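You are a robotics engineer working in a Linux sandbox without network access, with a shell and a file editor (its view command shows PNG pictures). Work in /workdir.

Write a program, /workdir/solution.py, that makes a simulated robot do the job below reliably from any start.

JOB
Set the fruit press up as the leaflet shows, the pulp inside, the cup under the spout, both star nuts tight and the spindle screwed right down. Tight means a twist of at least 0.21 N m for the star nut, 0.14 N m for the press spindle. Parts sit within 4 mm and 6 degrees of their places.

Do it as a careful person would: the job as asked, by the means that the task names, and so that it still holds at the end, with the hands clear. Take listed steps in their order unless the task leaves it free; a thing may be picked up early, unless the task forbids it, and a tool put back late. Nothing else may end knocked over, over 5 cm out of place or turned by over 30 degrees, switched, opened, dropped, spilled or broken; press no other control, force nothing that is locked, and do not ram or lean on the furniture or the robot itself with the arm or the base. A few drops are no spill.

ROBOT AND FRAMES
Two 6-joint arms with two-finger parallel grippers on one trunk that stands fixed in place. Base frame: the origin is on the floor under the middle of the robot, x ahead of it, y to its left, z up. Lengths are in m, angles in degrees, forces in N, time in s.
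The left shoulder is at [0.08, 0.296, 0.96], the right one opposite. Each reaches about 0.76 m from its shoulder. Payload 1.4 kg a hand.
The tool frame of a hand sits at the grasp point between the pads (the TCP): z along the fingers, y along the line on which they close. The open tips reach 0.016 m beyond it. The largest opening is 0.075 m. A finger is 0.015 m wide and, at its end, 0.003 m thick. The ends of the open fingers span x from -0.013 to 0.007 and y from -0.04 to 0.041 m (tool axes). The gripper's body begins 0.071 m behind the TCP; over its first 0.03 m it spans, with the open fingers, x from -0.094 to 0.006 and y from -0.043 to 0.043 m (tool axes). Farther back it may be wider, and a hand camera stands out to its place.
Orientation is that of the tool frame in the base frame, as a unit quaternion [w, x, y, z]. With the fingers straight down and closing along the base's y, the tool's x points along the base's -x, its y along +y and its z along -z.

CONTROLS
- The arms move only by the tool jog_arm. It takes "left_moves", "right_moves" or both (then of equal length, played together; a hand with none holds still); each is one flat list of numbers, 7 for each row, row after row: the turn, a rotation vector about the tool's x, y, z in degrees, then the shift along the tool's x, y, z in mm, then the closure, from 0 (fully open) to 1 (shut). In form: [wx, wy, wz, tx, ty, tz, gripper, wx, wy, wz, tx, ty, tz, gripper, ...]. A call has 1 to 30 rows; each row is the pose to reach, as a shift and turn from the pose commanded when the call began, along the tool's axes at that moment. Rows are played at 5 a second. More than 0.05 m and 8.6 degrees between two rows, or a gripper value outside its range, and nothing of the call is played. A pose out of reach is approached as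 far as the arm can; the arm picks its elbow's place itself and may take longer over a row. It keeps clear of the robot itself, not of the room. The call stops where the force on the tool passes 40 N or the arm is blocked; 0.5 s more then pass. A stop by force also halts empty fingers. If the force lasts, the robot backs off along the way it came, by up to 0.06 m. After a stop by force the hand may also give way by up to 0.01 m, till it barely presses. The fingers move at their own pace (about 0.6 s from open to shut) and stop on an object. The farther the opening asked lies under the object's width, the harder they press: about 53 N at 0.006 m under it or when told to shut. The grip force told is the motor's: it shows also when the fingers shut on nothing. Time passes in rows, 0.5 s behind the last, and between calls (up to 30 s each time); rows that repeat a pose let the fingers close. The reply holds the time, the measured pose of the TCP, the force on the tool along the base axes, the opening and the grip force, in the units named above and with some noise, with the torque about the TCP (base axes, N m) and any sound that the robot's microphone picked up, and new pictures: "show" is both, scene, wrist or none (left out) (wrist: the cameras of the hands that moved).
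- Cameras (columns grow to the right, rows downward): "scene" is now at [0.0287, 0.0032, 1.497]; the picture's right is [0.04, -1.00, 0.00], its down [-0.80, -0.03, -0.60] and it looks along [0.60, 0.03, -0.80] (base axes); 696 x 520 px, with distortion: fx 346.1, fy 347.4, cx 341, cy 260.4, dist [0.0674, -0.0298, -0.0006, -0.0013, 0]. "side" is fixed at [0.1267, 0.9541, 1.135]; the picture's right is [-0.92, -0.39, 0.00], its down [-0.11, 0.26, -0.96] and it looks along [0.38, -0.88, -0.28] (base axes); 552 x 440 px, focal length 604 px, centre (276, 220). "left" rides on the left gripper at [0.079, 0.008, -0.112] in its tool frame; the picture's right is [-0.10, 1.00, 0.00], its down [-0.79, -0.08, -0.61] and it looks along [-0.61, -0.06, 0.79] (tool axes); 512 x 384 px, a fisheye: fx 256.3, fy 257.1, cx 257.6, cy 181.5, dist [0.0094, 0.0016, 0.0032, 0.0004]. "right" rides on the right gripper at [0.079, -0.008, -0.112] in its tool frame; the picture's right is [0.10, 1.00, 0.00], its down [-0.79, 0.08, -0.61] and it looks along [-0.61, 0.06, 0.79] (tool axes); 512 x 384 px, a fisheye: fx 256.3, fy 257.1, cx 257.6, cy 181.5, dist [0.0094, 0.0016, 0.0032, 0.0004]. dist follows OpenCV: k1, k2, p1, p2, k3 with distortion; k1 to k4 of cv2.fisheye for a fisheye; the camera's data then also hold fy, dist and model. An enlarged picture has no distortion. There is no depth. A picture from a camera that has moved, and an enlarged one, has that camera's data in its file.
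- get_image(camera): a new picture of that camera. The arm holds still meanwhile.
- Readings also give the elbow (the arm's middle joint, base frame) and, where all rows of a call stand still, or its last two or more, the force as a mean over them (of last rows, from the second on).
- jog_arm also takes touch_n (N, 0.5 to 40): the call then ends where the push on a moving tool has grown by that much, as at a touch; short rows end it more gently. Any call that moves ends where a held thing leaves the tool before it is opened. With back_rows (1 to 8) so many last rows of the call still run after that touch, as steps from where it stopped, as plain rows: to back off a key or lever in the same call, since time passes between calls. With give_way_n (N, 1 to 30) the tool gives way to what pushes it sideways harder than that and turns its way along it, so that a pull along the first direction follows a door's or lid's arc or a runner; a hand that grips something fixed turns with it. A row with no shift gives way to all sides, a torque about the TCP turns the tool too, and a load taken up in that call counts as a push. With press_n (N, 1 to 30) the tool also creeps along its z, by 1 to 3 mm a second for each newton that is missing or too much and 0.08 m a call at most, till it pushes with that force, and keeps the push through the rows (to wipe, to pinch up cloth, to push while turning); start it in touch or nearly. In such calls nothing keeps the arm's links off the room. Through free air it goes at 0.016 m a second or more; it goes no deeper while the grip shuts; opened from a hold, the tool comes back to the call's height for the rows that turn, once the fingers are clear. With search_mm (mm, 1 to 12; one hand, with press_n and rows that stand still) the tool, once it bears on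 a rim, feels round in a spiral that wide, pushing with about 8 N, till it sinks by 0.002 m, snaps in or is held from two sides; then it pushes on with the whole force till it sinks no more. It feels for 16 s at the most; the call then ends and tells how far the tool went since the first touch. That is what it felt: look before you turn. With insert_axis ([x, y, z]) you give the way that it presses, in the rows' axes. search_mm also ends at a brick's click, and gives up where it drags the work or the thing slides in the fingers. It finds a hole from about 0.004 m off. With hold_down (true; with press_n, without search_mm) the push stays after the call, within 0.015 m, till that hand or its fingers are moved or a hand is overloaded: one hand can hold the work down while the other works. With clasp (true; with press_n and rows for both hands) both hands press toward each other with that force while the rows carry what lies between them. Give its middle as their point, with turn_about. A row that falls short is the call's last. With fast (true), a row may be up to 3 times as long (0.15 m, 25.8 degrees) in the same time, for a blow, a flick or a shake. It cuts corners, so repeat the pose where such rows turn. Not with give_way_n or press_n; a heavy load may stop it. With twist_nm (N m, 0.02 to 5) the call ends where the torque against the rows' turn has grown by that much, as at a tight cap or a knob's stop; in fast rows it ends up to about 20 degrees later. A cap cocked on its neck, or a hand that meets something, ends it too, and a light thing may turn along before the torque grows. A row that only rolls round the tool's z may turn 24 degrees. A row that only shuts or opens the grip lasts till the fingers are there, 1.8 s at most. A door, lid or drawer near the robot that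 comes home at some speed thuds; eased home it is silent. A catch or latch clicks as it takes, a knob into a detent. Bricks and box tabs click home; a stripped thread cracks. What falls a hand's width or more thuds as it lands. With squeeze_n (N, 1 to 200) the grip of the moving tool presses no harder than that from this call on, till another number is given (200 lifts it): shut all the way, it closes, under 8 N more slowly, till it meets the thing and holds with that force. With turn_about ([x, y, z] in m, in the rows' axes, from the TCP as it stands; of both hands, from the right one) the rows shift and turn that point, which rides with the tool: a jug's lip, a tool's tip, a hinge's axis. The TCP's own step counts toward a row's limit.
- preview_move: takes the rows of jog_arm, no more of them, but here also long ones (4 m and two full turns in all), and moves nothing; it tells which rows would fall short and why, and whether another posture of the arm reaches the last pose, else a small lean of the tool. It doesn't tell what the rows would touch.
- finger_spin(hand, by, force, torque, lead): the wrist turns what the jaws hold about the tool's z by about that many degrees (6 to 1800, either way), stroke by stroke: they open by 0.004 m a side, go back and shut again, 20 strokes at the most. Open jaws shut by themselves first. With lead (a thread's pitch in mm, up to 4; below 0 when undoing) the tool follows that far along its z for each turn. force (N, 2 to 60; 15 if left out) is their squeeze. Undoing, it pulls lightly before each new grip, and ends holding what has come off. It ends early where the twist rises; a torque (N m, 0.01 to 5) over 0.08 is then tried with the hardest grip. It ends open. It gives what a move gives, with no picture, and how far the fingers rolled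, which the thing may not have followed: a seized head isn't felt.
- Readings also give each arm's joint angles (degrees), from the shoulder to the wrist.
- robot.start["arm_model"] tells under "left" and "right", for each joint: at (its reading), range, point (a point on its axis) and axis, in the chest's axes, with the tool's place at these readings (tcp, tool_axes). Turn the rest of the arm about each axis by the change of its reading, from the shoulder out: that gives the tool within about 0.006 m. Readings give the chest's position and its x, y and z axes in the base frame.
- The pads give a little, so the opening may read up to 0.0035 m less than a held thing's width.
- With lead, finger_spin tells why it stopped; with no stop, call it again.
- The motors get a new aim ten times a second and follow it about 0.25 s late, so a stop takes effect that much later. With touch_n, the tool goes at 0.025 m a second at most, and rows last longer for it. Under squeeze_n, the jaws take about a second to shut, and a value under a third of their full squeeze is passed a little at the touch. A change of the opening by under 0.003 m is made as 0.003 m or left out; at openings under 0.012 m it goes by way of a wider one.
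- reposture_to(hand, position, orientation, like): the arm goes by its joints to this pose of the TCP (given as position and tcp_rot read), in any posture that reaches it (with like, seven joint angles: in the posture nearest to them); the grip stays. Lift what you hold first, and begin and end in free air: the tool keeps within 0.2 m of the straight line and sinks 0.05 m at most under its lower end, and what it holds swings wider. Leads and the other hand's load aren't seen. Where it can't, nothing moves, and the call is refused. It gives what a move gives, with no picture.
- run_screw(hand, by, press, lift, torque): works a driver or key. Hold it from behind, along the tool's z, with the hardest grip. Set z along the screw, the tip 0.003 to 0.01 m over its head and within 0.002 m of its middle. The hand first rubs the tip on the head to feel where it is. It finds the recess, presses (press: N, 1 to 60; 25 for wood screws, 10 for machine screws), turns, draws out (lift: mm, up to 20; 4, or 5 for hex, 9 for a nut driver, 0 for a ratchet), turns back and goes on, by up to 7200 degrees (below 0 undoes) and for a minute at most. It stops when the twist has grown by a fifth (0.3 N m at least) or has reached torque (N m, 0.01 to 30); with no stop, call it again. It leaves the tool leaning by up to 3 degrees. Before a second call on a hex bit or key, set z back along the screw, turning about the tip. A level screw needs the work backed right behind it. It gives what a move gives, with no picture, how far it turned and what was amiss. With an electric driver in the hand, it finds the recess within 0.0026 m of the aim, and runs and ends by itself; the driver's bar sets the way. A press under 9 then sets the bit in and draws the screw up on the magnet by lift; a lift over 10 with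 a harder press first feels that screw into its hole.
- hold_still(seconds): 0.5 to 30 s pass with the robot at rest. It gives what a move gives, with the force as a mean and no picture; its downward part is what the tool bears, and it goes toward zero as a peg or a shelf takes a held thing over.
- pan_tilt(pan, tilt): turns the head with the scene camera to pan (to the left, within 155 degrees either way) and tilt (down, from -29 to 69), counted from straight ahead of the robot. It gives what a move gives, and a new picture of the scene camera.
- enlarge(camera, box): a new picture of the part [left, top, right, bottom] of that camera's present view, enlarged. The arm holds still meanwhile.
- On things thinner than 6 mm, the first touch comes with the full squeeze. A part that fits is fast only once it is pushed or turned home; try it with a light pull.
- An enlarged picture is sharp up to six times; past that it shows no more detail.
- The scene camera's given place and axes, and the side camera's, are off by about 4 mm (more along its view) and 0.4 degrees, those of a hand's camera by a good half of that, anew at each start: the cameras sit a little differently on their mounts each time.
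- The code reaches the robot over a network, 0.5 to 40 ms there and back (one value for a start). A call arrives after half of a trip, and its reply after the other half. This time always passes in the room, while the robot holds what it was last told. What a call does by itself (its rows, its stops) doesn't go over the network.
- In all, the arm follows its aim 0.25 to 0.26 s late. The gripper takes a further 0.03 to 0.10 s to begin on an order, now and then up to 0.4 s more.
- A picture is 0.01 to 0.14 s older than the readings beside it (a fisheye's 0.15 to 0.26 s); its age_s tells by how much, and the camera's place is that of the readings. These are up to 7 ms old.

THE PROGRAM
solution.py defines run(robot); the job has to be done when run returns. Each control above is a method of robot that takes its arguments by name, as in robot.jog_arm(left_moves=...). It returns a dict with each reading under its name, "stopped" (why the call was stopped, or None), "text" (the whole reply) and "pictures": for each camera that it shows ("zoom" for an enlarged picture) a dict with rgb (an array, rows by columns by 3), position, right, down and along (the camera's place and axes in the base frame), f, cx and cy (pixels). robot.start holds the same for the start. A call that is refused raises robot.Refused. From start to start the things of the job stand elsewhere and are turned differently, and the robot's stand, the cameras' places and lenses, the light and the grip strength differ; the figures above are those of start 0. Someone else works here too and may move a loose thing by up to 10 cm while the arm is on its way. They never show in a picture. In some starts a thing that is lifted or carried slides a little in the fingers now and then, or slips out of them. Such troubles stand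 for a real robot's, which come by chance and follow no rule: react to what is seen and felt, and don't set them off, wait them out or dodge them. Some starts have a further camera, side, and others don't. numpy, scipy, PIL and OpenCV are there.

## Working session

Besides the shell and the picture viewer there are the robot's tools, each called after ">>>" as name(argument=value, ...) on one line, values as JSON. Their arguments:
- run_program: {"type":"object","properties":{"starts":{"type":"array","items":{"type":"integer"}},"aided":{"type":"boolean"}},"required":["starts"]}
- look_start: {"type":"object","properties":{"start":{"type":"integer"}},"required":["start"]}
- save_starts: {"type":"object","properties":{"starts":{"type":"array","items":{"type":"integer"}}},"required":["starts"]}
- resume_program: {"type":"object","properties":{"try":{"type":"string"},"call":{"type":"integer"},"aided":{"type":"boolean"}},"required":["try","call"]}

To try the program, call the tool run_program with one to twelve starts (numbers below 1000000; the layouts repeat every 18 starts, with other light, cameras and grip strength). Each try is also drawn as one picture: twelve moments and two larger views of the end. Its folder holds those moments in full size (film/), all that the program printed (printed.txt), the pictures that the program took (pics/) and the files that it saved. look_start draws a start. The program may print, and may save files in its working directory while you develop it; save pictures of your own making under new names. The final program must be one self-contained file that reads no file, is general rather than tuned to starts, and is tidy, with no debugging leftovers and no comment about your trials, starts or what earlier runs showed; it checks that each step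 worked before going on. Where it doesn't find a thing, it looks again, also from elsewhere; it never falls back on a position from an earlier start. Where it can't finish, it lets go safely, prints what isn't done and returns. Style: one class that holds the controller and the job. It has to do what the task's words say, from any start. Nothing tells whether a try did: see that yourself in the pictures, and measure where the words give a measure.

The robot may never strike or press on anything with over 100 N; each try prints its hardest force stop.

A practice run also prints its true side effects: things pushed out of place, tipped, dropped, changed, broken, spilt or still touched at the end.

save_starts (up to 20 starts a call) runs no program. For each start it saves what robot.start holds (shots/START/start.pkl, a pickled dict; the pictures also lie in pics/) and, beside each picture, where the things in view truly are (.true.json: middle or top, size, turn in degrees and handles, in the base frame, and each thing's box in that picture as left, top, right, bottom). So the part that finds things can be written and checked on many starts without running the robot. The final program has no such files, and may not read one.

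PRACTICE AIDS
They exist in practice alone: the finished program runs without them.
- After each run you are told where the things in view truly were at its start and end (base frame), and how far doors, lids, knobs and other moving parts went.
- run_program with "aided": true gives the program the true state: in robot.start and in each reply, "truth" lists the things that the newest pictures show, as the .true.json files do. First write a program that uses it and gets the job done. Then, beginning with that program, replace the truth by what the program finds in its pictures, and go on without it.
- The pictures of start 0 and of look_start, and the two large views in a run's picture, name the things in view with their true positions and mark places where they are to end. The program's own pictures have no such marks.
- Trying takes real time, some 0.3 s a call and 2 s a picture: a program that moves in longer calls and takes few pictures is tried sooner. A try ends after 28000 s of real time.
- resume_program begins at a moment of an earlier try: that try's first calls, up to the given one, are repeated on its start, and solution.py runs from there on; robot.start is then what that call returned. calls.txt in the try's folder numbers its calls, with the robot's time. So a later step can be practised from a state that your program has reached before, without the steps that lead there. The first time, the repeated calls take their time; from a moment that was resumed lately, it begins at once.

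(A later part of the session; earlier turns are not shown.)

```bash
cd /workdir && cat src/g_see.py
```

```text
    # ------------------------------------------------------------ seeing

    def picture(self, camera, P=None):
        """A new picture of the camera, enlarged on the points P if there are any."""
        lens = self.lens[camera]
        if camera in HANDS:
            self.come_to_rest(camera)
        if P is None:
            return self.locate_camera(camera, dict(self.robot.get_image(camera=camera)["pictures"][camera]))
        now = dict(lens, q=self.q.get(camera), lash_side=self.lash_side.get(camera))
        U, size = pixels(dict(lens, frame=self.camera_at(now, self.cal)), P), np.array(lens["rgb"].shape[1::-1])
        low, high = U.min(0).clip(0, size), U.max(0).clip(0, size)
        box = np.clip(max((high - low) / (1, 1 if camera in HANDS else 0.75)) + 16, 100, 300) * np.array([1, 0.75])
        corner = np.clip((low + high - box) / 2, 0, size - box)
        reply = self.robot.enlarge(camera=camera, box=[int(v) for v in (*corner, *(corner + box))])
        return self.locate_camera(camera, dict(reply["pictures"]["zoom"]))

    def bounds(self, name, T=None, margin=0.0):
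        """Points that span a thing, with a margin."""
        P = self.shape_of(name)["edges"][:, :3]
        return apply(self.place[name] if T is None else T, P + margin * unit(P - P.mean(0)))

    def blockers(self, pic, *names):
        """What may hide the things named in a picture."""
        out = [(self.shape_of(n)["solids"], T, -0.5 * MM) for n, T in self.place.items() if n not in names and n != "leaflet"]
        if pic["camera"] == "scene":
            out.append(([PLATFORM], np.eye(4), -4 * MM))
        else:
            h = pic["camera"]
            out.append((hand_solids(self.gap(h)), self.tool(h), -1.5 * MM))
            if self.carried(h) and self.held["name"] not in names:
                out.append((self.shape_of(self.held["name"])["solids"], self.tool(h) @ self.held["grip"], -2 * MM))
        return out

    def viewpoints(self, h, point, reach=(0.26, 0.36), skip=()):
        """Clear postures from which the hand's camera has the point in view, at a distance within reach."""
        n, yaw = 400, heading(point - self.shoulder[h])
        frames = []
        for turn, tilt, roll, angle, d in self.random.uniform((-110, -10, -20, 14, reach[0]), (110, 45, 20, 24, reach[1]), (n, 5)):
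            sight = self.camera_place[h] + d * spun(1, -angle)[:3, 2]
            frames.append(hand_frame(point, yaw + turn, tilt) @ spun(0, roll) @ frame(-sight))
        Q, frames = self.joints_at(h, frames), np.array(frames)
        good = np.flatnonzero(self.room_in_joints(h, Q) > 8)
        good = good[self.clearance(h, Q[good], FULL_OPENING, carried=self.carried(h)) >= 0.029] if len(good) else good
        blockers = [(self.shape_of(name)["solids"], T, -5 * MM) for name, T in self.place.items() if name not in skip]
        return Q[[i for i in good if not skip or unblocked(point[None], apply(frames[i], self.camera_place[h]), blockers)[0]]]

    def calibrate(self, h):
        """Looks at the base from postures that differ as much as they can."""
        if h in self.calibrated:
            return
        self.park(HANDS[h == "left"])
        middle = apply(self.place["base"], [0.02, 0, 0.05])
        Q = self.viewpoints(h, middle)
        weights = np.array([3, 1.5, 1, 1.5, 1.5, 0.6])
        visited, seen = [], 0
        for _ in range(10):
            if seen == 6 or not len(Q):
                break
            apart = [np.linalg.norm((Q - q) * weights, axis=1) for q in visited]
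            visited.append(Q[np.argmax(np.min(apart, 0)) if visited else np.argmin(np.abs(Q - Q.mean(0)).sum(1))])
            self.go(h, visited[-1], 5)
            before = {name: inv(self.place["base"]) @ T for name, T in self.place.items()}
            seen += self.sight_base(self.picture(h, middle + around(0.125, 0)), 0.6)
            self.place = {name: self.place["base"] @ T for name, T in before.items()}
        if seen < 3:
            raise RuntimeError(f"the {h} hand's camera does not find the base")
        self.calibrated.add(h)

    def rests(self, name):
        """The ways in which a thing may lie on the table."""
        return RESTS.get(kind_of(name), [np.eye(4)])[:None if name in self.traces else 1]

    def whole(self, name):
        """The thing with which this one is measured."""
        return "rack" if name in self.racked else name

    def parts_of(self, name):
        """A thing with those others that are measured as one with it."""
        return (name, *{"rack": self.racked, "base": [n for n in ("hoop", "beam") if n in self.seated]}.get(name, ()))

    def model_of(self, name):
        if name == "rack":
            return rack_shape(self.racked.values())
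        return joined(self.shape_of(name), [(self.shape_of(n), self.seated[n]) for n in self.parts_of(name)[1:]])

    def overlaps(self, name, T):
        """Tells whether the thing at T would lie within another one."""
        for other, B in self.place.items():
            if other not in self.parts_of(name):
                for a, b, between in ((name, other, inv(B) @ T), (other, name, inv(T) @ B)):
                    P = np.vstack([np.zeros((0, 3))] + [P for _, P in self.shape_of(a)["inside"]])
                    if np.any(distance(self.shape_of(b)["solids"], apply(between, P)) < -3 * MM):
                        return True
        return False

    def search(self, pics, names, lenience=0.0, where=slice(None)):
        """Searches the free table in the pictures for the things named and notes their places; the best fits come first."""
        ground, found = self.ground[where] * [1, 1, 0] + self.table * UP, []
        for pic, name in itertools.product(pics, {kind_of(n): n for n in names}.values()):
            others = [(self.shape_of(n)["solids"], T, 0.0) for n, T in self.place.items()] + [([PLATFORM], np.eye(4), 0.0)]
            found += [(score, kind_of(name), T) for score, T in
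                      find_thing(pic, self.model_of(name), self.rests(name), ground, others, self.blockers(pic), self.random)]
        for score, kind, T in sorted(found, key=lambda f: -f[0]):
            name = next((n for n in names if kind_of(n) == kind and n not in self.place), None)
            if name and score >= BELIEF.get(kind, 1.15) - lenience and not self.overlaps(name, T):
                self.put(name, T)
        return all(name in self.place for name in names)

    def measure(self, pic, name, prior, covariance):
        return measured(pic, self.model_of(name), prior, covariance, self.blockers(pic, *self.parts_of(name)), self.random)

    def sight(self, pic, name, T, least=0.5):
        """Looks for a thing at T, then farther around, and notes where it is. Tells whether it was seen.

        Away from the press it can only have shifted and turned on the table.
        """
        on_press = norm((T - self.place["base"])[:2, 3]) < 0.12
        for mm, up, tilt, more in ((1.5, 2.5, 1.5, 0.0), (3, 7, 4, 0.15), (7, 10, 9, 0.25)):
            fit = self.measure(pic, name, T, doubt((mm, mm, up), (tilt, tilt, mm)) if on_press else doubt((2 * mm, 2 * mm, 1.5), (0.4, 0.4, mm)))
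            twin = any(kind_of(n) == kind_of(name) and norm((B - fit["frame"])[:3, 3]) < 0.014 for n, B in self.place.items() if n != name)
            if fit["share"] > least + max(more, SOFTNESS.get(name, 0)) and (not more or fit["merit"] > 0.6) and not twin:
                self.put(name, fit["frame"])
                return True
        return False

    def put(self, name, T):
        """Notes a thing's place, with what it holds."""
        if name == "base":
            self.put_base(T)
        self.place[name] = T
        if name == "rack":
            self.place.update({stave: T @ RACK_POCKETS[k] for stave, k in self.racked.items()})

    def forget(self, name):
        for part in self.parts_of(name):
            self.place.pop(part, None)
        self.racked.pop(name, None)
        self.seated.pop(name, None)

    def trace(self, name, T):
        """Notes a place at which to look first if the thing goes missing."""
        self.traces[name] = [T, *[B for B in self.traces.get(name, []) if norm((T - B)[:3, 3]) > 0.004][:2]]

    def overview(self, pan, tilt):
        reply = self.note(self.robot.pan_tilt(pan=pan, tilt=tilt))
        self.lens["scene"] = dict(reply["pictures"]["scene"], given=camera_frame(reply["pictures"]["scene"]))
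        return self.locate_camera("scene", self.lens["scene"])

    def tiles(self):
        """Enlarged pictures from the head of the table around the base."""
        middle = self.place["base"][:3, 3]
        return [self.picture("scene", middle + points(xs, [y - 0.2, y + 0.2], [0]))
                for xs in ((-0.25, 0.06), (-0.02, 0.36)) for y in (0.3, 0, -0.32)]

    def find_base(self):
        """Measures the press from the head, searching for it if it is not where it was. Gives the head's picture."""
        for view in HEAD_VIEWS:
            pic, place = self.overview(*view), dict(self.place)
            self.loosen_base(1.0, 0.5)
            seen = "base" in place and self.sight_base(self.picture("scene", self.bounds("base")), 0.5)
            if not seen:
                self.ground = table_top(pic, self.table) if "base" not in place else self.ground
                self.place = {name: T for name, T in place.items() if name not in ("base", *self.seated)}
                self.loosen_base(8.0, 4.0)
                seen = self.search([pic], ["base"]) and self.sight_base(self.picture("scene", self.bounds("base")), 0.5)
            if seen:
                pic["frame"] = self.camera_at(pic, self.cal)
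                return pic
            self.place = place
        raise RuntimeError("the press base is not to be seen")

    def survey(self):
        """Parks the arms and finds the things from the head."""
        for h in HANDS:
            self.play(h, self.joint_path(h, [self.joints(h), np.r_[self.joints(h)[0], PARK[h][1:]], PARK[h]]))
        pic = self.find_base()
        self.racked = {f"stave{k}": k for k in range(len(RACK_POCKETS))}
        pics = self.tiles()
        self.search([pic], ["rack", "beam"])
        self.search(pics, [n for n in LOOSE if n not in self.place and kind_of(n) not in ("nut", "spindle")])
        self.shapes["leaflet"] = leaflet_shape(pic, self.place["base"], self.blockers(pic))
        self.place["leaflet"] = flat(0, 0, self.table)
        self.search(pics, ["spindle"])
        self.search(pics, ["nut0", "nut1"])
        for name in [n for n in LOOSE if n not in self.place]:
            any(self.search([self.picture("scene", point + around(0.08, 0))], [name], 0.0, self.near(point, 0.04))
                for point in self.likely_spots(pics, name))

    def near(self, point, within):
        return np.linalg.norm((self.ground - point)[:, :2], axis=1) < within

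    def inspect(self, name, point, within):
        """Looks with a hand's camera for a thing near a point: at its traces there, and on the table."""
        for h in sorted(HANDS, key=lambda h: norm(point - self.shoulder[h])):
            Q = self.viewpoints(h, point + 0.02 * UP, (0.2, 0.3), [name])
            if len(Q):
                steepness = unit([apply(T, self.camera_place[h]) - point for T in self.tools_at(h, Q)])[:, 2]
                self.go(h, Q[np.argmax(steepness + 0.1 * self.random.random(len(Q)))], 5)
                pic = self.picture(h, point + np.vstack([around(within + 0.03, 0), around(within + 0.03, 0.04)]))
                return (any(self.sight(pic, name, T) for T in self.traces.get(name, []) if norm(T[:3, 3] - point) < within)
                        or self.search([pic], [name], 0.15, self.near(point, within)))
        return False

    def likely_spots(self, pics, name):
        """The points on the table, best first, where something in the pictures resembles the thing."""
        where = np.ones(len(self.ground), bool)
        for _ in range(3):
            if not self.search(pics, [name], 0.3, where):
                return
            point = np.r_[self.bounds(name).mean(0)[:2], self.table]
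            where &= ~self.near(point, 0.03)
            self.forget(name)
            yield point

    def find(self, name):
        """Looks for a thing with the hands: where it seems to be from the head, where it was, and where the head cannot see."""
        self.park(*HANDS)
        pic, traces, base = self.find_base(), self.traces.get(name, []), self.place["base"][:3, 3]
        likely = [T[:3, 3] for T in traces if self.sight(self.picture("scene", self.bounds(name, T, 0.02)), name, T, 0.6)]
        self.forget(name)
        unseen = [(0.22, y, self.table) for y in (0, 0.15, -0.15, 0.3, -0.3)] + [base + p for p in around(0.17, 0, n=6)]
        spots = itertools.chain(((point, 0.06) for point in itertools.chain(likely, self.likely_spots([*self.tiles(), pic], name))),
                                ((np.array(point), 0.11) for point in [T[:3, 3] for T in traces] * 2 + unseen))
        if not any(self.inspect(name, point, within) for point, within in spots):
            raise RuntimeError(f"the {name} is not to be found")
```

```bash
cd /workdir && cat src/i_handle.py src/k_job.py
```

```text
    # ------------------------------------------------------------ taking and putting

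    def close(self, h, squeeze):
        """Shuts the jaws until they stand still; gives their gap."""
        self.opening[h] = 0.0
        for _ in range(6):
            before = self.gap(h)
            self.send(h, [self.aim[h]] * 2, squeeze_n=squeeze)
            if self.last[h + "_grasp_force"] > 0.6 * min(squeeze, 30) or abs(self.gap(h) - before) < 0.2:
                break
        return self.gap(h)

    def grasp(self, h, grip, squeeze):
        """Shuts the jaws. Tells whether they hold something as wide as the grip expects; if not, they open again."""
        if max(-5, -0.7 * grip["width"]) < self.close(h, squeeze) - grip["width"] < 4.5:
            return True
        self.set_opening(h, grip["opening"])
        return False

    def lose(self, name, why):
        """Gives up a thing's place, so that it will be looked for."""
        self.trace(name, self.place[name])
        self.forget(name)
        raise RuntimeError(f"the {name} {why}")

    def look_at(self, h, name):
        """Measures a thing with the hand's camera; one that is not where it was thought to be is given up."""
        whole = self.whole(name)
        pic = self.picture(h, np.vstack([self.bounds(name, margin=0.025), self.bounds(whole)]))
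        if name in self.seated:
            self.sight_base(pic)
        lever = (self.place[whole][:3, 3] - self.bounds(whole).mean(0)) * [1, 1, 0]
        fit = self.measure(pic, whole, self.place[whole], doubt((5, 5, 2), (0.4, 0.4, 2.5), lever=lever) / (1 + 8 * (name in self.seated)))
        if fit["share"] < 0.45 + SOFTNESS.get(name, 0):
            self.lose(whole, "is not where it was")
        self.put(whole, fit["frame"])

    def reach_around(self, h, name, grip):
        """Brings the open jaws down around a thing, to the tool frame grip in the thing's own. Gives the pads' miss."""
        pads = shift(*PAD)
        self.go(h, self.joints_at(h, self.above(self.place[name] @ grip, HOVER)))
        for attempt in range(3):
            self.look_at(h, name)
            goal = self.place[name] @ grip
            over = min(HOVER - 10, 10 + (self.bounds(name)[:, 2].max() - (goal @ pads)[2, 3]) / MM)
            self.glide(h, self.above(goal, over), 9)
            self.settle(h, self.above(goal, over) @ pads, spread((2, 2, 3), 2.5), pads, 3)
            self.glide(h, goal, 6, free=False)
            if (self.tool(h) @ pads)[2, 3] - (goal @ pads)[2, 3] < (4 + 2 * attempt) * MM:
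                self.settle(h, goal @ pads, spread((1.5, 1.5, 1.2), 2), pads, 3)
                return inv(self.tool(h) @ pads) @ goal @ pads
            self.glide(h, self.above(goal, HOVER), 9)
        self.lose(name, "is in the fingers' way")

    def take(self, name, plan, stop):
        """Takes a thing up as planned, in order to bring it to stop."""
        h, grip = plan["hand"], plan["grip"]
        self.opening[h] = grip["opening"]
        self.tried.append((name, h, grip["pose"]))
        miss = self.reach_around(h, name, plan["take"] @ grip["pose"])
        if not self.grasp(h, grip, SQUEEZE.get(kind_of(name), 40)):
            self.lose(name, "is not between the fingers")
        held_at = shift(*PAD) @ frame(miss[:3, 3] * [1, 0, 1], rot(rotvec(miss) * [0, 1, 0])) @ inv(grip["pose"] @ shift(*PAD))
        self.held = {"name": name, "hand": h, "weight": WEIGHT[kind_of(name)], "gap": self.gap(h), "opening": grip["opening"],
                     "wobble": np.array(grip["wobble"]), "grip": held_at, "share": 0.0,
                     "stops": itertools.chain([stop, stop], self.spots(name))}
        self.held["doubt"] = self.slip((1.5, 1.0, 1.5), 1.0)
        self.trace(name, self.place[name])
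        self.trace(name, self.target_frame(stop))
        self.forget(name)
        self.glide(h, self.above(self.tool(h), HOVER), 10, rest=0, free=False)

    def held_frame(self):
        return self.tool(self.held["hand"]) @ self.held["grip"]

    def slip(self, mm, wobbles):
        """The doubt, in the tool's axes, about a held thing that may have shifted and rocked so much between the pads."""
        return doubt(mm, wobbles * self.held["wobble"], lever=self.held["grip"][:3, 3] - PAD * MM)

    def measure_held(self, pic):
        """Improves what is known of how the thing is held. One that does not fit there may have slid down or tipped."""
        held, tool = self.held, self.tool(self.held["hand"])
        axes = np.kron(np.eye(2), tool[:3, :3])
        fit = self.measure(pic, held["name"], self.held_frame(), axes @ held["doubt"] @ axes.T)
        if fit["share"] < 0.85:
            down = np.r_[tool[2, :3] * [1, 0, 1], 0, 0, 0] * 5 * MM
            wide = held["doubt"] + np.outer(down, down) + self.slip((1.5, 0.3, 1.5), np.array([1, 4, 1]))
            slid = self.measure(pic, held["name"], self.held_frame(), axes @ wide @ axes.T)
            fit = slid if quality(slid) > quality(fit) + 0.1 else fit
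        if fit["share"] > max(0.4, held["share"] - 0.15):
            held["grip"], held["doubt"], held["share"] = inv(tool) @ fit["frame"], axes.T @ fit["doubt"] @ axes, fit["share"]
        held["doubt"], held["share"] = held["doubt"] + self.slip(0.25, 0.2), held["share"] - 0.08

    def picture_with_press(self, h, name, T):
        return self.picture(h, np.vstack([self.bounds(name, T, 0.008), apply(self.place["base"], around(0.062, RING_TOP * MM))]))

    def look_in_hand(self, with_press):
        """Measures the held thing, and the press if that is where it goes, in one picture."""
        h, name = self.held["hand"], self.held["name"]
        if with_press:
            pic = self.picture_with_press(h, name, self.held_frame())
            if not self.sight_base(pic) and not self.sight_base(self.picture(h, self.bounds("base"))):
                raise RuntimeError("the press is not where it was")
            pic["frame"] = self.camera_at(pic, self.cal)
        else:
            pic = self.picture(h, self.bounds(name, self.held_frame(), 0.008))
        self.measure_held(pic)

    def barest_posture(self, h, goal):
        """The posture on the way to goal in which the least clutter shows behind the held thing."""
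        path, outline = self.route(h, goal), self.bounds(self.held["name"], self.held["grip"], 0.006)[::4]
        things = [(self.shape_of(n)["solids"], T, -4 * MM) for n, T in self.place.items()] + [([PLATFORM], np.eye(4), 0.0)]
        behind = self.camera_place[h] + 6 * (outline - self.camera_place[h])
        bare = [unblocked(apply(T, behind), apply(T, self.camera_place[h]), things).mean() for T in self.tools_at(h, path)]
        return path[np.argmax(bare + np.linspace(0, 0.05, len(path)))]

    def seen_inside(self, home, entry):
        """Tells whether a picture shows the held thing within its guide, which ends at the frame home."""
        pic = self.picture_with_press(self.held["hand"], self.held["name"], self.held_frame())
        base = self.measure(pic, "base", self.place["base"], doubt(2, 0.5))
        part = self.measure(pic, self.held["name"], self.held_frame(), doubt((1, 1, 2), 1.5))
        off = gap_to(home, self.place["base"] @ inv(base["frame"]) @ part["frame"])[:3] / MM
        return min(base["share"], part["share"]) > 0.4 and off[2] < entry - 4.2 and norm(off[:2]) < 2.5

    def lower(self, target, plan):
        """Brings the held thing into its place.

        The camera is least sure along its line of sight, so a thing that does not enter is offered again along that line.
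        """
        h, name = self.held["hand"], self.held["name"]
        entry, inside, on_press = target["entry"], max(plan["drop"], target["entry"] - 6), not target.get("loose")

        def part_at(*offset):
            return self.beside(target, offset) @ plan["put"]

        def tool_at(*offset):
            return part_at(*offset) @ inv(self.held["grip"])

        def short_of(z):
            miss = (self.held_frame() - part_at(*spot, z))[:3, 3] / MM
            if norm(miss[:2]) > 6:
                raise RuntimeError(f"the {name} has caught on something")
            return miss[2]

        def sinks_to(z, slack):
            self.glide(h, tool_at(*spot, z), 4, free=False, press=0.5)
            return short_of(z) < slack or self.seen_inside(part_at(target["slide"], 0, 0), entry)

        def start():
            Q = self.joints_at(h, [raised(tool_at(*plan["approach"][0]), mm) for mm in (16, 8, 0)])
            return Q[np.argmax(self.clearance(h, Q, self.gap(h), carried=self.carried(h)) + (self.room_in_joints(h, Q) - 4).clip(max=0) / 100)]

        self.go(h, self.barest_posture(h, start()))
        self.look_in_hand(False)
        self.go(h, start())
        self.look_in_hand(on_press)
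        for offset in plan["approach"][1:]:
            self.glide(h, tool_at(*offset), 7, rest=0)
        sight = unit(apply(inv(self.target_frame(target)) @ tool_at(0, 0, 0), self.camera_place[h])[:2])
        tolerance = spread((target["play"], target["play"], 1.2), (1.2, 1.2, 1.5 if self.shape_of(name)["period"] else 20))
        for attempt, along in enumerate((0, 0, 1.8, -1.8, 3.4, -3.4)):
            spot = sight * along + (target["slide"], 0)
            self.glide(h, tool_at(*spot, entry + 3), 7)
            self.look_in_hand(on_press)
            self.settle(h, part_at(*spot, entry + 3), tolerance, self.held["grip"])
            short_of(entry + 3)
            if not entry:
                self.settle(h, part_at(*spot, plan["drop"] or -0.5), tolerance, self.held["grip"], 3)
                return
            entered = sinks_to(inside, 1.8)
            if not entered and attempt:
                circle = [part_at(*p) @ spun(2, target["rock"] * (-1) ** (k // 2)) @ inv(self.held["grip"])
                          for k, p in enumerate(around(1.8, inside - 2, spot, 12))]
                self.play(h, self.joints_at(h, circle), free=False, press=1.0)
                entered = sinks_to(inside, 1.8)
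            if entered and (inside == plan["drop"] or sinks_to(plan["drop"], 2.5)):
                if target["slide"]:
                    self.glide(h, tool_at(-1.5, 0, 0), 3, free=False, press=0.5)
                return
            self.loosen_base()
            self.held["doubt"] = self.held["doubt"] + self.slip((0.7, 0.2, 0.7), 0.8)
        raise RuntimeError(f"the {name} does not go in")

    def release(self, T):
        """Lets the held thing go, which then is expected at T, and draws the hand back."""
        h, name, opening = self.held["hand"], self.held["name"], self.held["opening"]
        self.place[name], self.held = T, None
        self.set_opening(h, opening)
        self.withdraw(h)

    def withdraw(self, h, height=30):
        """Takes the hand straight up, or back along its fingers where that leaves more room."""
        T = self.tool(h)
        ways = [raised(T, height), raised(T, height / 2) @ shift(z=-height / 2), T @ shift(z=-height), raised(T, height / 3), T]
        for goal in ways:
            path = self.line_to(h, goal, 9)
            clear = self.clearance(h, [self.joints(h), *path], self.opening[h] or self.gap(h), carried=self.carried(h))
            if self.room_in_joints(h, path).min() > 0 and clear[1:].min() > min(clear[0], 0) - 1.5 * MM:
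                self.play(h, path, 3)
                return

    def is_at(self, name, target):
        """A screwed part may have gone down its thread already."""
        off = gap_to(self.target_frame(target), self.place[name])[:3] / MM
        if kind_of(name) in THREADS:
            off[2] -= np.clip(off[2], THREADS[kind_of(name)][0] - target["pose"][2, 3] / MM, 0)
        return norm(off) < 3.5 and lean(self.place[name]) < 5

    def sits(self, h, name, target):
        """Looks whether a thing just let go is in its place."""
        pic = self.picture_with_press(h, name, self.place[name])
        self.loosen_base()
        self.sight_base(pic)
        return self.sight(pic, name, self.target_frame(target), 0.45) and self.is_at(name, target)

    def note_seated(self, name, target):
        sunk = (self.target_frame(target) - self.place[name])[2, 3] / MM - 1.5 if kind_of(name) in THREADS else 0
        self.seated[name] = raised(target["pose"], -max(0, sunk))
        self.put_base(self.place["base"])

    def put_down(self):
        """Brings the held thing to the stop that it was taken for; when that has failed twice, to a free spot."""
        h, name = self.held["hand"], self.held["name"]
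        for stop in self.held["stops"]:
            plan = self.way_to_put_held(stop)
            if plan:
                break
        else:
            raise RuntimeError(f"there is no room to put the {name} down")
        self.lower(stop, plan)
        self.release(self.target_frame(stop))
        if not stop.get("loose"):
            if not self.sits(h, name, stop):
                self.forget(name)
                raise RuntimeError(f"the {name} is not seen in its place")
            self.note_seated(name, stop)

    # ------------------------------------------------------------ the job

    def draw_back(self):
        """Takes the hands out of whatever they are in, and parks them."""
        for h in HANDS:
            if not self.parked(h):
                if not self.carried(h) and self.opening[h] == 0:
                    self.set_opening(h, min(self.gap(h) + 14, FULL_OPENING))
                self.withdraw(h, 40)
                self.park(h)

    def persist(self, attempt, *args):
        """Repeats an attempt until it tells that it is done; after a mishap the hands draw back and the press is measured anew."""
        troubled = False
        for _ in range(TRIES):
            try:
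                if troubled:
                    self.draw_back()
                    self.find_base()
                troubled = False
                if attempt(*args):
                    return
            except RuntimeError as trouble:
                print(f"Trying again: {trouble}.")
                troubled = True
        raise RuntimeError("too many attempts have failed")

    def sits_on(self, name, target):
        return name in self.seated and np.allclose(self.seated[name][:2, 3], target["pose"][:2, 3])

    def advance(self, name, target):
        """Takes a thing one move nearer to the target, and screws it down if it has a thread. Tells whether that is done."""
        if not self.held and not self.sits_on(name, target):
            if self.whole(name) not in self.place:
                self.find(self.whole(name))
            if self.is_at(name, target):
                self.note_seated(name, target)
            else:
                self.take(name, *self.choose(name, target))
        if self.held:
            self.put_down()
        if self.sits_on(name, target) and kind_of(name) in THREADS:
            self.screw(name)
        return self.sits_on(name, target)

    def prepare(self):
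        if not self.racked:
            self.survey()
        for h in HANDS:
            self.calibrate(h)
        if "rack" not in self.place:
            self.find("rack")
        return True

    def fit_staves(self):
        for slot in self.slot_order():
            plan = self.easiest("stave", self.takes(*self.racked), slot)
            self.persist(self.advance, plan["name"] if plan else next(iter(self.racked)), slot)

    def fit_spindle(self):
        """The spindle's heading needs a closer look than the head's before a grip is chosen."""
        self.forget("spindle")
        self.persist(self.advance, "spindle", SEATS["spindle"])

    def present_spout(self):
        """Tells whether a hand can set the cup under the spout. If none can, the press is drawn round a little by a post."""
        if any(way and way["effort"] < 2.5 for h in HANDS for way in self.ways_to_put(h, "cup", SEATS["cup"], GRIPS["cup"])):
            return True
        base = self.place["base"]
        h = min(HANDS, key=lambda h: norm(self.shoulder[h] - self.place.get("cup", base)[:3, 3]))
        side = np.sign(apply(inv(base), self.shoulder[h])[1])
        post, options = np.array([0, side * POST_Y, 85]), []
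        bases = [base @ shift(y=-side * SWIVEL_PIVOT) @ spun(2, side * a) @ shift(y=side * SWIVEL_PIVOT) for a in np.linspace(0, SWIVEL, 24)]
        for grip in grips(post, range(0, 360, 10), range(54, 85, 6), 14, 34):
            tools = [frame(apply(B, post * MM) - apply(base, post * MM)) @ base @ grip["pose"] for B in bases]
            ends = np.array([[tools[k] @ shift(z=-40), tools[k]] for k in (0, -1)])
            effort = self.efforts(h, ends[:1], np.array([34])) + self.efforts(h, ends[1:], np.array([34]), ["base", *self.seated])
            options.append((effort[0] + abs((base @ grip["pose"])[:3, 2] @ base[:3, 0]), grip, tools))
        effort, grip, tools = min(options, key=lambda option: option[0])
        if effort == np.inf:
            raise RuntimeError("neither the spout nor a post is within reach")
        self.opening[h] = grip["opening"]
        self.go(h, self.joints_at(h, tools[0] @ shift(z=-40)))
        self.glide(h, tools[0], 6)
        if self.grasp(h, grip, 15):
            self.play(h, self.joints_at(h, tools), 3, free=False)
            self.put_base(frame((self.tool(h) - tools[-1])[:3, 3] * [1, 1, 0]) @ bases[-1])
            self.loosen_base(6.0, 4.0)
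            self.set_opening(h, grip["opening"])
        self.glide(h, self.tool(h) @ shift(z=-40), 6, free=False)
        self.park(h)
        self.find_base()
        return False

    def fit_cup(self):
        self.persist(self.present_spout)
        self.persist(self.advance, "cup", SEATS["cup"])

    def steps(self):
        def fitting(name, target=None):
            return functools.partial(self.persist, self.advance, name, target or SEATS[name])

        return [("finding the parts", functools.partial(self.persist, self.prepare)), ("the strainer", fitting("strainer")),
                ("the pulp", fitting("parcel")), ("the staves", self.fit_staves), ("the hoop", fitting("hoop")),
                ("the pressing plate", fitting("plate")), ("the cross beam", fitting("beam")),
                ("the first star nut", fitting("nut0", STUDS[0])), ("the second star nut", fitting("nut1", STUDS[1])),
                ("the spindle", self.fit_spindle), ("the cup", self.fit_cup)]

    def let_go(self):
        """Sets down what is held and takes the hands away."""
        self.draw_back()
        if self.held:
            self.held["stops"] = self.spots(self.held["name"])
            self.put_down()
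            self.draw_back()

    def run(self):
        steps = self.steps()
        try:
            while steps:
                steps[0][1]()
                steps.pop(0)
        except Exception as trouble:
            print(f"Stopped: {trouble}. Not done: {', '.join(name for name, _ in steps)}.")
        else:
            print("The press is set up.")
        try:
            self.let_go()
        except Exception as trouble:
            print(f"The hands are not clear: {trouble}.")


def run(robot):
    FruitPress(robot).run()
```

```bash
cd /workdir && cat src/j_screw.py; cat tmp/sp5.py; cat dev.py; grep -n "def edge_rows" -A22 src/b_shapes.py; grep -n "def shape" -A22 src/b_shapes.py
```

```text
    # ------------------------------------------------------------ screwing

    def sweep(self, name):
        """The hand and grip that turn a seated thing farthest at ease, and the turns at which they begin, come in and end."""
        yaws, best = np.arange(360, 0, -7.5), (-np.inf,)
        turnings = np.array([spun(2, a) for a in yaws])
        top = self.place[name]
        stops = np.array([top, raised(top, THREADS[kind_of(name)][0] - self.seated[name][2, 3] / MM), raised(top, 22)])
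        for h, grip in itertools.product(HANDS, GRIPS[kind_of(name)][4:15]):
            tools, openings = stops[None] @ turnings[:, None] @ grip["pose"], np.full(len(yaws), grip["opening"])
            ease = ((self.room_in_joints(h, self.joints_at(h, tools[:, :2])).min(1) - 8) / 2).clip(max=1)
            worth = np.tile(np.where(self.efforts(h, tools[:, :2], openings, [name]) < 1.3, ease, -np.inf), 2)
            entries = np.tile(self.efforts(h, tools[:, 2:], openings, [name]), 2)
            for first, n in itertools.product(range(len(yaws)), range(6, 26)):
                score, entry = worth[first:first + n].sum() - 12 * grip["cost"], np.argmin(entries[first:first + n])
                if score > best[0] and entries[first + entry] < 2:
                    best = (score, h, grip, yaws[first] - 7.5 * np.array([0, entry, n - 1]))
        if len(best) == 1:
            raise RuntimeError(f"the {name} cannot be reached for turning")
        return best[1:]

    def twist(self, h, name):
        """The torque about a thing's axis with which the motors turn it clockwise, their friction included."""
        lever = self.tool(h)[:3, 3] - self.place[name][:3, 3]
        return self.last[h + "_ft_torque"][2] + np.cross(lever, self.last[h + "_force"])[2]

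    def sink(self, name, z):
        """Notes the height of a screwed part."""
        self.seated[name] = frame((*self.seated[name][:2, 3], max(z, THREADS[kind_of(name)][0]) * MM))
        self.put_base(self.place["base"])

    def sight_screw(self, h, name):
        """Measures the press anew and gives the height of the screwed part, if it is seen."""
        self.loosen_base()
        pic = self.picture(h, self.bounds(name, margin=0.05))
        if not self.sight_base(pic):
            raise RuntimeError("the press is not where it was")
        fit = self.measure(pic, name, self.place[name], doubt((0.3, 0.3, 2), 0.5))
        return (fit["frame"][2, 3] - self.table) / MM if fit["share"] > 0.4 else None

    def screw(self, name):
        """Runs a nut or the spindle down, stroke by stroke with a light grip, and then tightens it."""
        end, pitch, torque = THREADS[kind_of(name)]
        h, grip, (first, entry, last) = self.sweep(name)
        lead = pitch * (first - last) / 360

        def height():
            return self.seated[name][2, 3] / MM

        def tool_at(yaw):
            return self.place[name] @ spun(2, yaw) @ grip["pose"]

        def swing(to, lead=0.0, rest=3, **options):
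            start = entry + wrap(heading((inv(self.place[name]) @ self.tool(h))[:3, 1]) - 90 - entry)
            tools = [raised(tool_at(start + (to - start) * t), -lead * t) for t in np.linspace(0, 1, 40)]
            return self.play(h, self.paced(h, self.joints_at(h, tools), 12 if options.get("fast") else 7), rest, **options)

        def centred(yaw):
            return self.settle(h, tool_at(yaw) @ shift(*PAD), spread((3, 3, 1.8), 3), shift(*PAD), 2)

        def grasp(squeeze):
            if not self.grasp(h, grip, squeeze):
                self.lose(name, "is not between the fingers")

        def tighten():
            swing(first, fast=True)
            swing(first - 12)
            friction, yaw, twists = max(0.12, self.twist(h, name)), first - 12, [0.0]
            grasp(60)
            while yaw > max(last, first - (50 if max(twists) > 0.12 else 26)) and np.mean(twists[-2:]) < torque:
                yaw -= float(np.clip((torque - twists[-1]) / 0.12, 1, 3))
                self.play(h, [self.joints_at(h, tool_at(yaw))], 2, free=False)
                twists.append(self.twist(h, name) - friction)
            swing(yaw + 4, rest=1, free=False)
            self.set_opening(h, grip["opening"])
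            return np.mean(twists[-2:]) >= torque or np.mean(twists[-4:]) >= 0.8 * torque

        self.opening[h] = grip["opening"]
        self.go(h, self.joints_at(h, raised(tool_at(entry), 22)))
        self.sight_screw(h, name)
        self.glide(h, tool_at(entry), 6, rest=0)
        for stroke in range(math.ceil(2 * (height() - end + 3) / lead)):
            swing(first, fast=True)
            if stroke % 4 == 3:
                self.sink(name, (height() + (self.sight_screw(h, name) or height())) / 2)
            if not centred(first):
                self.fix_aim(h)
                if not centred(first) and not centred(first):
                    raise RuntimeError(f"the fingers do not get around the {name}")
            grasp(18)
            manner = {"twist_nm": 0.1} if height() - lead < end + 1.5 else {"fast": True}
            free = swing(last, lead, 1, free=False, press=1.0, **manner)
            self.set_opening(h, grip["opening"])
            self.sink(name, height() - lead * free)
            if not free and tighten():
                break
        else:
            raise RuntimeError(f"the {name} does not get tight")
        swing(entry, fast=True)
        self.glide(h, raised(tool_at(entry), 22), 7)
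        if (self.sight_screw(h, name) or end) > end + 3:
            raise RuntimeError(f"the {name} is stuck before it is right down")
        self.sink(name, end)
from ghost import *
ims=[]
for f in sys.argv[1:]:
    pic,tag,model,(prior,cov),T,bl=pickle.load(open('/workdir/runs/'+f,'rb')); model=SHAPES['spindle']; pic=dict(pic); rnd=np.random.default_rng(0)
    wide=cov+doubt(0,(0,0,8),prior); fits={a:press._bf(pic,model,prior@spun(2,a),wide,bl,rnd) if 0 else best_fit(pic,model,prior@spun(2,a),wide,bl,rnd) for a in model['phases']}
    a=max(fits,key=lambda a:quality(fits[a])); F=fits[a]['frame']; print(f,{a:round(x['share'],2) for a,x in fits.items()},f1(gap_to(prior,F)/U1))
    E=seen_edges(pic,model,F,bl); U,n,J=edge_geometry(pic,E,F); sc=pic['f']/norm(F[:3,3]-pic['frame'][:3,3]); fi=max(2,model['rough']*sc); d,st=find_edges(pic,E,U,n,fi)
    print('  scale %.1f px/mm'%(sc/1e3),'finest %.1f'%fi,len(E),'none',(st==0).mean().round(2))
    im=cv2.resize(pic['rgb'][:,:,::-1],None,fx=1.4,fy=1.4); im=(255*(im/255)**.6).astype(np.uint8)
    for u,dd,s_ in zip(U,d,st): cv2.circle(im,(int(u[0]*1.4),int(u[1]*1.4)),2,(0,255,0) if s_>0 and abs(dd)<.6*fi else (0,0,255),-1)
    ims.append(cv2.resize(im,(700,700)))
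cv2.imwrite('/workdir/tmp/m.png',np.hstack(ims))
import os
os.environ['OPENBLAS_NUM_THREADS']='1'
import sys,pickle,time,faulthandler,traceback; sys.path.insert(0,'/workdir')
import press
from press import *
cv2.setNumThreads(1)
np.set_printoptions(suppress=True,linewidth=200,precision=2)
D=np.degrees; RAD=np.radians; U1=spread(1,1)
def watchdog(sec): faulthandler.dump_traceback_later(sec,exit=True,file=open('watchdog.txt','w'))
def slim(p): return {k:v for k,v in p.items() if not isinstance(k,tuple) and k!='colours'}
class Counting:
    def __init__(s,robot,n=0): s._r=robot; s.start=robot.start; s.Refused=robot.Refused; s.n=n; s.truth=None; s.base=None
    def __getattr__(s,k):
        f=getattr(s._r,k)
        def g(**kw):
            s.n+=1; r=f(**kw)
            if r.get('truth'): s.truth=r['truth']
            return r
        return g
def seen_edges(pic,m,T,bl): return in_view(pic,facing_edges(pic,m,T),T,bl)
def f1(v): return ' '.join('%.1f'%x for x in np.ravel(v))
_bf=press.best_fit; SH=[0]
def _best(*a):
    r=_bf(*a); SH[0]=r['share']; return r
press.best_fit=_best
class Dev(FruitPress):
    """logs everything"""
    LOG=None; pics=[]
    def log(s,*a): print('[%d %.0fs]'%(s.robot.n,s.last['t']),*a,file=Dev.LOG)
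    def picture(s,c,P=None):
        p=super().picture(c,P); p['n']=s.robot.n; return p
    def keep(s,pic,tag,model,T,prior,bl):
        E=seen_edges(pic,model,T,bl); pic.setdefault('marks',[]).append(pixels(pic,apply(T,E[:,:3])))
        im=pic['rgb'][:,:,::-1].copy()
        for U,c in zip(pic['marks'],[(255,255,0),(0,255,0),(255,0,255)]*5):
            for u in U-.5: cv2.circle(im,(int(u[0]*8),int(u[1]*8)),6,c,-1,cv2.LINE_AA,3)
        os.makedirs('fit',exist_ok=True); cv2.imwrite('fit/%04d.jpg'%pic.get('n',0),im)
        pickle.dump((slim(pic),tag,model,prior,T,bl),open('fit/%04d_%s.pkl'%(pic.get('n',0),tag),'wb'))
    def sight_base(s,pic,*a,**k):
        e,_=s.apparent_base(pic,s.cal); f0=pic['frame']; b0=s.place['base']; ok=super().sight_base(pic,*a,**k)
        s.log('  base',pic['camera'],ok,'share %.2f'%SH[0],'moved',f1(gap_to(e,f0@inv(pic['frame'])@s.place['base'])/U1),'| base',f1(gap_to(b0,s.place['base'])[[0,1,2,5]]/U1[[0,1,2,5]]))
        s.keep(pic,'base',s.model_of('base'),s.place['base'],e,s.blockers(pic,*s.parts_of('base'))); return ok
    def measure(s,pic,name,prior,cov,*a,**k):
        f=super().measure(pic,name,prior,cov,*a,**k); T=f['frame']; s.log('  measure',name,'%.2f/%.2f'%(f['share'],f['merit']),f1(gap_to(prior,T)/U1))
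        s.keep(pic,name,s.model_of(name),T,(prior,cov),s.blockers(pic,*s.parts_of(name))); return f
    def glide(s,h,T,*a,**k):
        pt=s.held['grip'] if s.held else np.eye(4); d=gap_to(s.tool(h),T); ok=super().glide(h,T,*a,**k)
        if k.get('rest',3): s.log('  glide',f1(d[:3]*1e3),'err',f1(gap_to(T@pt,s.tool(h)@pt)/U1),'F',f1(s.last[h+'_force']),s.last['stopped'] or '')
        return ok
    def settle(s,h,goal,tol,point=np.eye(4),*a,**k):
        n=s.robot.n; e=gap_to(goal,s.tool(h)@point)/U1; ok=super().settle(h,goal,tol,point,*a,**k); s.robot.n>n and s.log('  settle',ok,s.robot.n-n,f1(e),'->',f1(gap_to(goal,s.tool(h)@point)/U1)); return ok
    def close(s,h,sq):
        n=s.robot.n; g=super().close(h,sq); s.log('  close',s.robot.n-n,'gap %.1f'%g,s.last[h+'_grasp_force']); return g
    def note(s,r):
        if r.get('stopped') or 'ound' in r.get('text','').replace('round',''): s.log('  !!',r.get('stopped'),[l for l in r.get('text','').split('\n') if 'ound' in l][:2])
        return super().note(r)
    def save(s,tag):
        d={k:v for k,v in s.__dict__.items() if k!='robot'}; d['lens']={c:slim(p) for c,p in s.lens.items()}
        os.makedirs('ck',exist_ok=True); pickle.dump((d,s.robot.n),open(f'ck/{tag}.pkl','wb')); s.log('CHECKPOINT',tag,'cpu %.0f'%time.process_time())
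def boot(robot,cls,ck=None,sec=3000):
    watchdog(sec); Dev.LOG=open('log.txt','w',buffering=1)
    if not ck: return cls(Counting(robot))
    d,n=pickle.load(open('/workdir/runs/'+ck,'rb')); j=cls.__new__(cls); j.__dict__.update(d); j.robot=Counting(robot,n); j.shapes.update(SHAPES); j.__dict__.update({k:v for k,v in dict(traces={},tried=[],last_drop=None,adrift=set()).items() if k not in d}); return j
def tilt_of(g): return round(math.degrees(math.atan2(np.hypot(*g['pose'][:2,2]),-g['pose'][2,2])))
def say(p): return f"{p['hand']} tilt {tilt_of(p['grip'])} w {p['grip']['width']} drop {p['drop']} via {p['approach'][0]} effort {p['effort']:.1f}"
def _twist(s,h,name):
    M=FruitPress.twist(s,h,name)
    if getattr(s,'_tn',0)!=s.robot.n: s._tn=s.robot.n; s.log('  twist %.2f'%M,'yaw %.1f'%heading((inv(s.place[name])@s.tool(h))[:3,1]),'off',f1(apply(inv(s.place[name])@s.tool(h),PAD*MM)*1e3),'gap %.1f'%s.gap(h))
    return M
Dev.twist=_twist
def _ss(s,h,name):
    z=FruitPress.sight_screw(s,h,name); s.log('  screw seen',z,'counted %.1f'%(s.seated[name][2,3]/MM)); return z
Dev.sight_screw=_ss
def _sw(s,name):
    r=FruitPress.sweep(s,name); s.log('sweep',name,r[0],tilt_of(r[1]),r[2]); return r
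Dev.sweep=_sw
def _wrap(fn,fmt):
    def w(s,*a,**k):
        r=getattr(FruitPress,fn)(s,*a,**k); s.log(fmt(s,r,*a,**k)); return r
    setattr(Dev,fn,w)
def slotno(t): return next((f'slot{i}' for i,x in enumerate(SLOTS) if x is t),'spot' if t.get('loose') else 'seat')
_wrap("choose",lambda s,r,name,t,*a:f"CHOOSE {name} -> {slotno(r[1])} {say(r[0])} at {f1(s.place[name][:2,3]*1e3)}")
_wrap('sits',lambda s,r,h,name,t:f"SITS {name} {r}")
_wrap('seen_inside',lambda s,r,*a:f"  seen_inside {r}")
_wrap('sight',lambda s,r,pic,name,*a:f"  sight {pic['camera']} {name} {r}")
_wrap('find',lambda s,r,name:f"FOUND {name} {f1(s.place[name][:3,3]*1e3)} lean {lean(s.place[name]):.0f}")
_wrap('survey',lambda s,r:"SURVEY "+' '.join(f"{n}({s.place[n][0,3]*1e3:.0f},{s.place[n][1,3]*1e3:.0f})" if n in s.place else n+'(??)' for n in ('base',*LOOSE))+f" yaw {heading(s.place['base'][:3,0]):.0f}")
def _print(*a):
    print(*a); e=sys.exc_info()[1]; print('PRINT',*a,traceback.format_exc()[-900:] if e and not isinstance(e,RuntimeError) else '',file=Dev.LOG)
press.print=_print
def _persist(s,attempt,*a):
    if a and a[0] in s.seated and kind_of(a[0]) in THREADS and a[0] in getattr(s,'finished',()): return
    if attempt.__name__=='prepare' and s.calibrated==set(HANDS): return
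    if a and a[0] in s.seated and kind_of(a[0]) not in THREADS: return
    FruitPress.persist(s,attempt,*a); s.finished=(*getattr(s,'finished',()),*a[:1]); s.save('%02d'%len(s.seated))
    if len(s.seated)>=getattr(s,'stop_at',99): raise KeyboardInterrupt
Dev.persist=_persist
def _fs(s):
    if 'spindle' not in s.seated: s.forget('spindle')
    s.persist(s.advance,'spindle',SEATS['spindle'])
Dev.fit_spindle=_fs
def _fst(s):
    if s.racked: FruitPress.fit_staves(s)
Dev.fit_staves=_fst
_wrap('inspect',lambda s,r,name,p,*a:f"inspect {name} {f1(p[:2]*1e3)} {r} "+(f1(s.place[name][:3,3]*1e3) if r else ''))
_wrap('fix_aim',lambda s,r,h:f'  fix_aim {s.adrift}')
def go_on(j,last=99):
    j.stop_at=last
    if not hasattr(j,'finished'): j.finished=tuple(j.seated)
    try: j.run(); j.log('END cpu %.0f'%time.process_time())
    except KeyboardInterrupt: j.log('STOP')
    except Exception as e: j.log('FAILED',traceback.format_exc()[-900:])
    try: j.overview(0,56); j.picture('scene',j.bounds('base',margin=.04))
    except Exception: pass

TRUE={'stave':('stave',45),'strainer':('strainer',9),'parcel':('pulp',27),'hoop':('hoop',8),'plate':('plate',17),'beam':('beam',12)}
def versus(s,name,T,h):
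    """estimate minus truth, relative to the base: along the camera's level line of sight, across it, up"""
    tr=s.robot.truth
    if not tr or kind_of(name) not in TRUE: return ''
    tr=tr['things'] if isinstance(tr,dict) else tr
    b=[t for t in tr if t['name']=='press base']; s.robot.base=b[0] if b else s.robot.base
    if not s.robot.base: return ''
    key,z=TRUE[kind_of(name)]; c=apply(T,[0,0,z*MM]); B=s.place['base']; off=np.array(s.robot.base['centre'])-apply(B,[.03,0,.0985])
    ts=[t for t in tr if key in t['name']]
    if not ts: return ''
    t=min(ts,key=lambda t:norm(np.array(t['centre'])-c)); e=(c+off-t['centre'])/MM; u=unit((c-apply(s.tool(h),s.camera_place[h]))*[1,1,0])
    return f"TRUTH {name} {f1([e@u,e@np.cross(UP,u),e[2]])} tilt {t['tilt']} est {lean(T):.1f} yaw {(heading(T[:3,0])-heading(B[:3,0])-t.get('yaw',0)+s.robot.base.get('yaw',0)+45)%90-45:.1f} off {f1(off/MM)}"
_wrap('measure_held',lambda s,r,pic:'  held '+f1(np.sqrt(np.diag(s.held['doubt']))/U1)+' '+versus(s,s.held['name'],s.held_frame(),s.held['hand']))
_wrap('look_at',lambda s,r,h,name:'  looked '+versus(s,name,s.place[name],h))
_wrap('sits',lambda s,r,h,name,t:f"SITS {name} {r} "+(f1(gap_to(s.target_frame(t),s.place[name])[:3]/MM)+' target'+versus(s,name,s.target_frame(t),h)))
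def _rest(s,h):
    n=s.robot.n; q=s.q[h]; FruitPress.come_to_rest(s,h)
    if s.robot.n>n+1: s.log('  rest',s.robot.n-n,f1(D(s.q[h]-q)),'q',f1(D(q)))
Dev.come_to_rest=_rest
def implied(s,h):
    """aim minus reading, by the motors' force"""
    J=jacobian(s.shoulder[h],s.q[h],s.read[h][:3,3]); return -(J[:3].T@s.last[h+'_force']+J[3:].T@s.last[h+'_ft_torque'])/JOINT_STIFFNESS
class Verbose(Dev):
    N=40
    def send(s,h,aims,path=(),**o):
        n=s.robot.n; ok=super().send(h,aims,path,**o); A=D(np.array(aims))
        s.log('   send',len(aims),{k:v for k,v in o.items()},'room %.1f'%joint_room(np.array(aims)).min(),'end %.1f'%joint_room(s.aim[h]),'| aim-q',f1(D(s.aim[h]-s.q[h])),'| implied',f1(D(implied(s,h))),'| q',f1(D(s.q[h])),'' if ok else s.last['text'][:300].replace('\n',' '))
        s.cnt=getattr(s,'cnt',0)+1
        if s.cnt>s.N: raise KeyboardInterrupt
        return ok
13:def edge_rows(P, tangent, side, tint, faces=None):
14-    """Edge samples: place, tangent, the side with more of the tint, the tint, and two face normals.
15-
16-    An edge with face normals counts only where it is an outline, with just one of the two faces in view.
17-    """
18-    columns = (np.asarray(P) * MM, tangent, side, [tint]) + (faces or (np.zeros(3), np.zeros(3)))
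19-    return np.hstack([np.broadcast_to(c, (len(P), np.shape(c)[-1])) for c in columns])
20-
21-
22-def line(a, b, side, tint, faces=None, step=4.0):
23-    a, b = np.array(a, float), np.array(b, float)
24-    n = max(2, round(norm(b - a) / step))
25-    return edge_rows(a + (b - a) * ((np.arange(n) + 0.5) / n)[:, None], unit(b - a), unit(side), tint, faces)
26-
27-
28-def sides(corners, z):
29-    """Ends and outward normal of each side of a level polygon whose corners run anticlockwise."""
30-    C = np.c_[np.array(corners, float), np.full(len(corners), z)]
31-    return [(a, b, np.cross(unit(b - a), UP)) for a, b in zip(C, np.roll(C, -1, 0))]
32-
33-
34-def outline(corners, z, tint, inward=1, trim=1.5):
35-    return np.vstack([line(a + trim * unit(b - a), b - trim * unit(b - a), -inward * n, tint) for a, b, n in sides(corners, z)])
85:def shape(edges=(), barrels=(), solids=(), inside=(), outside=(), period=0, radius=0, rough=0.6, phases=(0,)):
86-    """A thing's model.
87-
88-    barrels are upright cylinders (x, y, r, z0, z1, tint), whose outlines depend on the view; inside lists
89-    (colour, points) that the thing covers and outside points just clear of it; period is the turn after which it
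90-    is the same to hold (0 if it is round), radius bounds it from its origin, rough tells how far it may miss the
91-    thing, and phases are the turns at which a fit has to begin if it is round but for its lobes.
92-    """
93-    return {"edges": np.vstack([np.zeros((0, 16)), *edges]), "barrels": list(barrels), "solids": list(solids),
94-            "inside": [(c, np.vstack(P) * MM) for c, *P in inside], "outside": np.vstack([np.zeros((0, 3)), *outside]) * MM,
95-            "period": period, "radius": radius * MM, "rough": rough * MM, "phases": phases}
96-
97-
98-def joined(model, parts):
99-    """The model with the edges and solids of parts (model, frame) that sit level on it."""
100-    edges, solids = [model["edges"]], list(model["solids"])
101-    for part, T in parts:
102-        E = part["edges"].copy()
103-        for first in (0, 3, 6, 10, 13):
104-            E[:, first:first + 3] = E[:, first:first + 3] @ T[:3, :3].T + T[:3, 3] * (first == 0)
105-        edges.append(E)
106-        for kind, s in part["solids"]:
107-            if kind == "hull":
```

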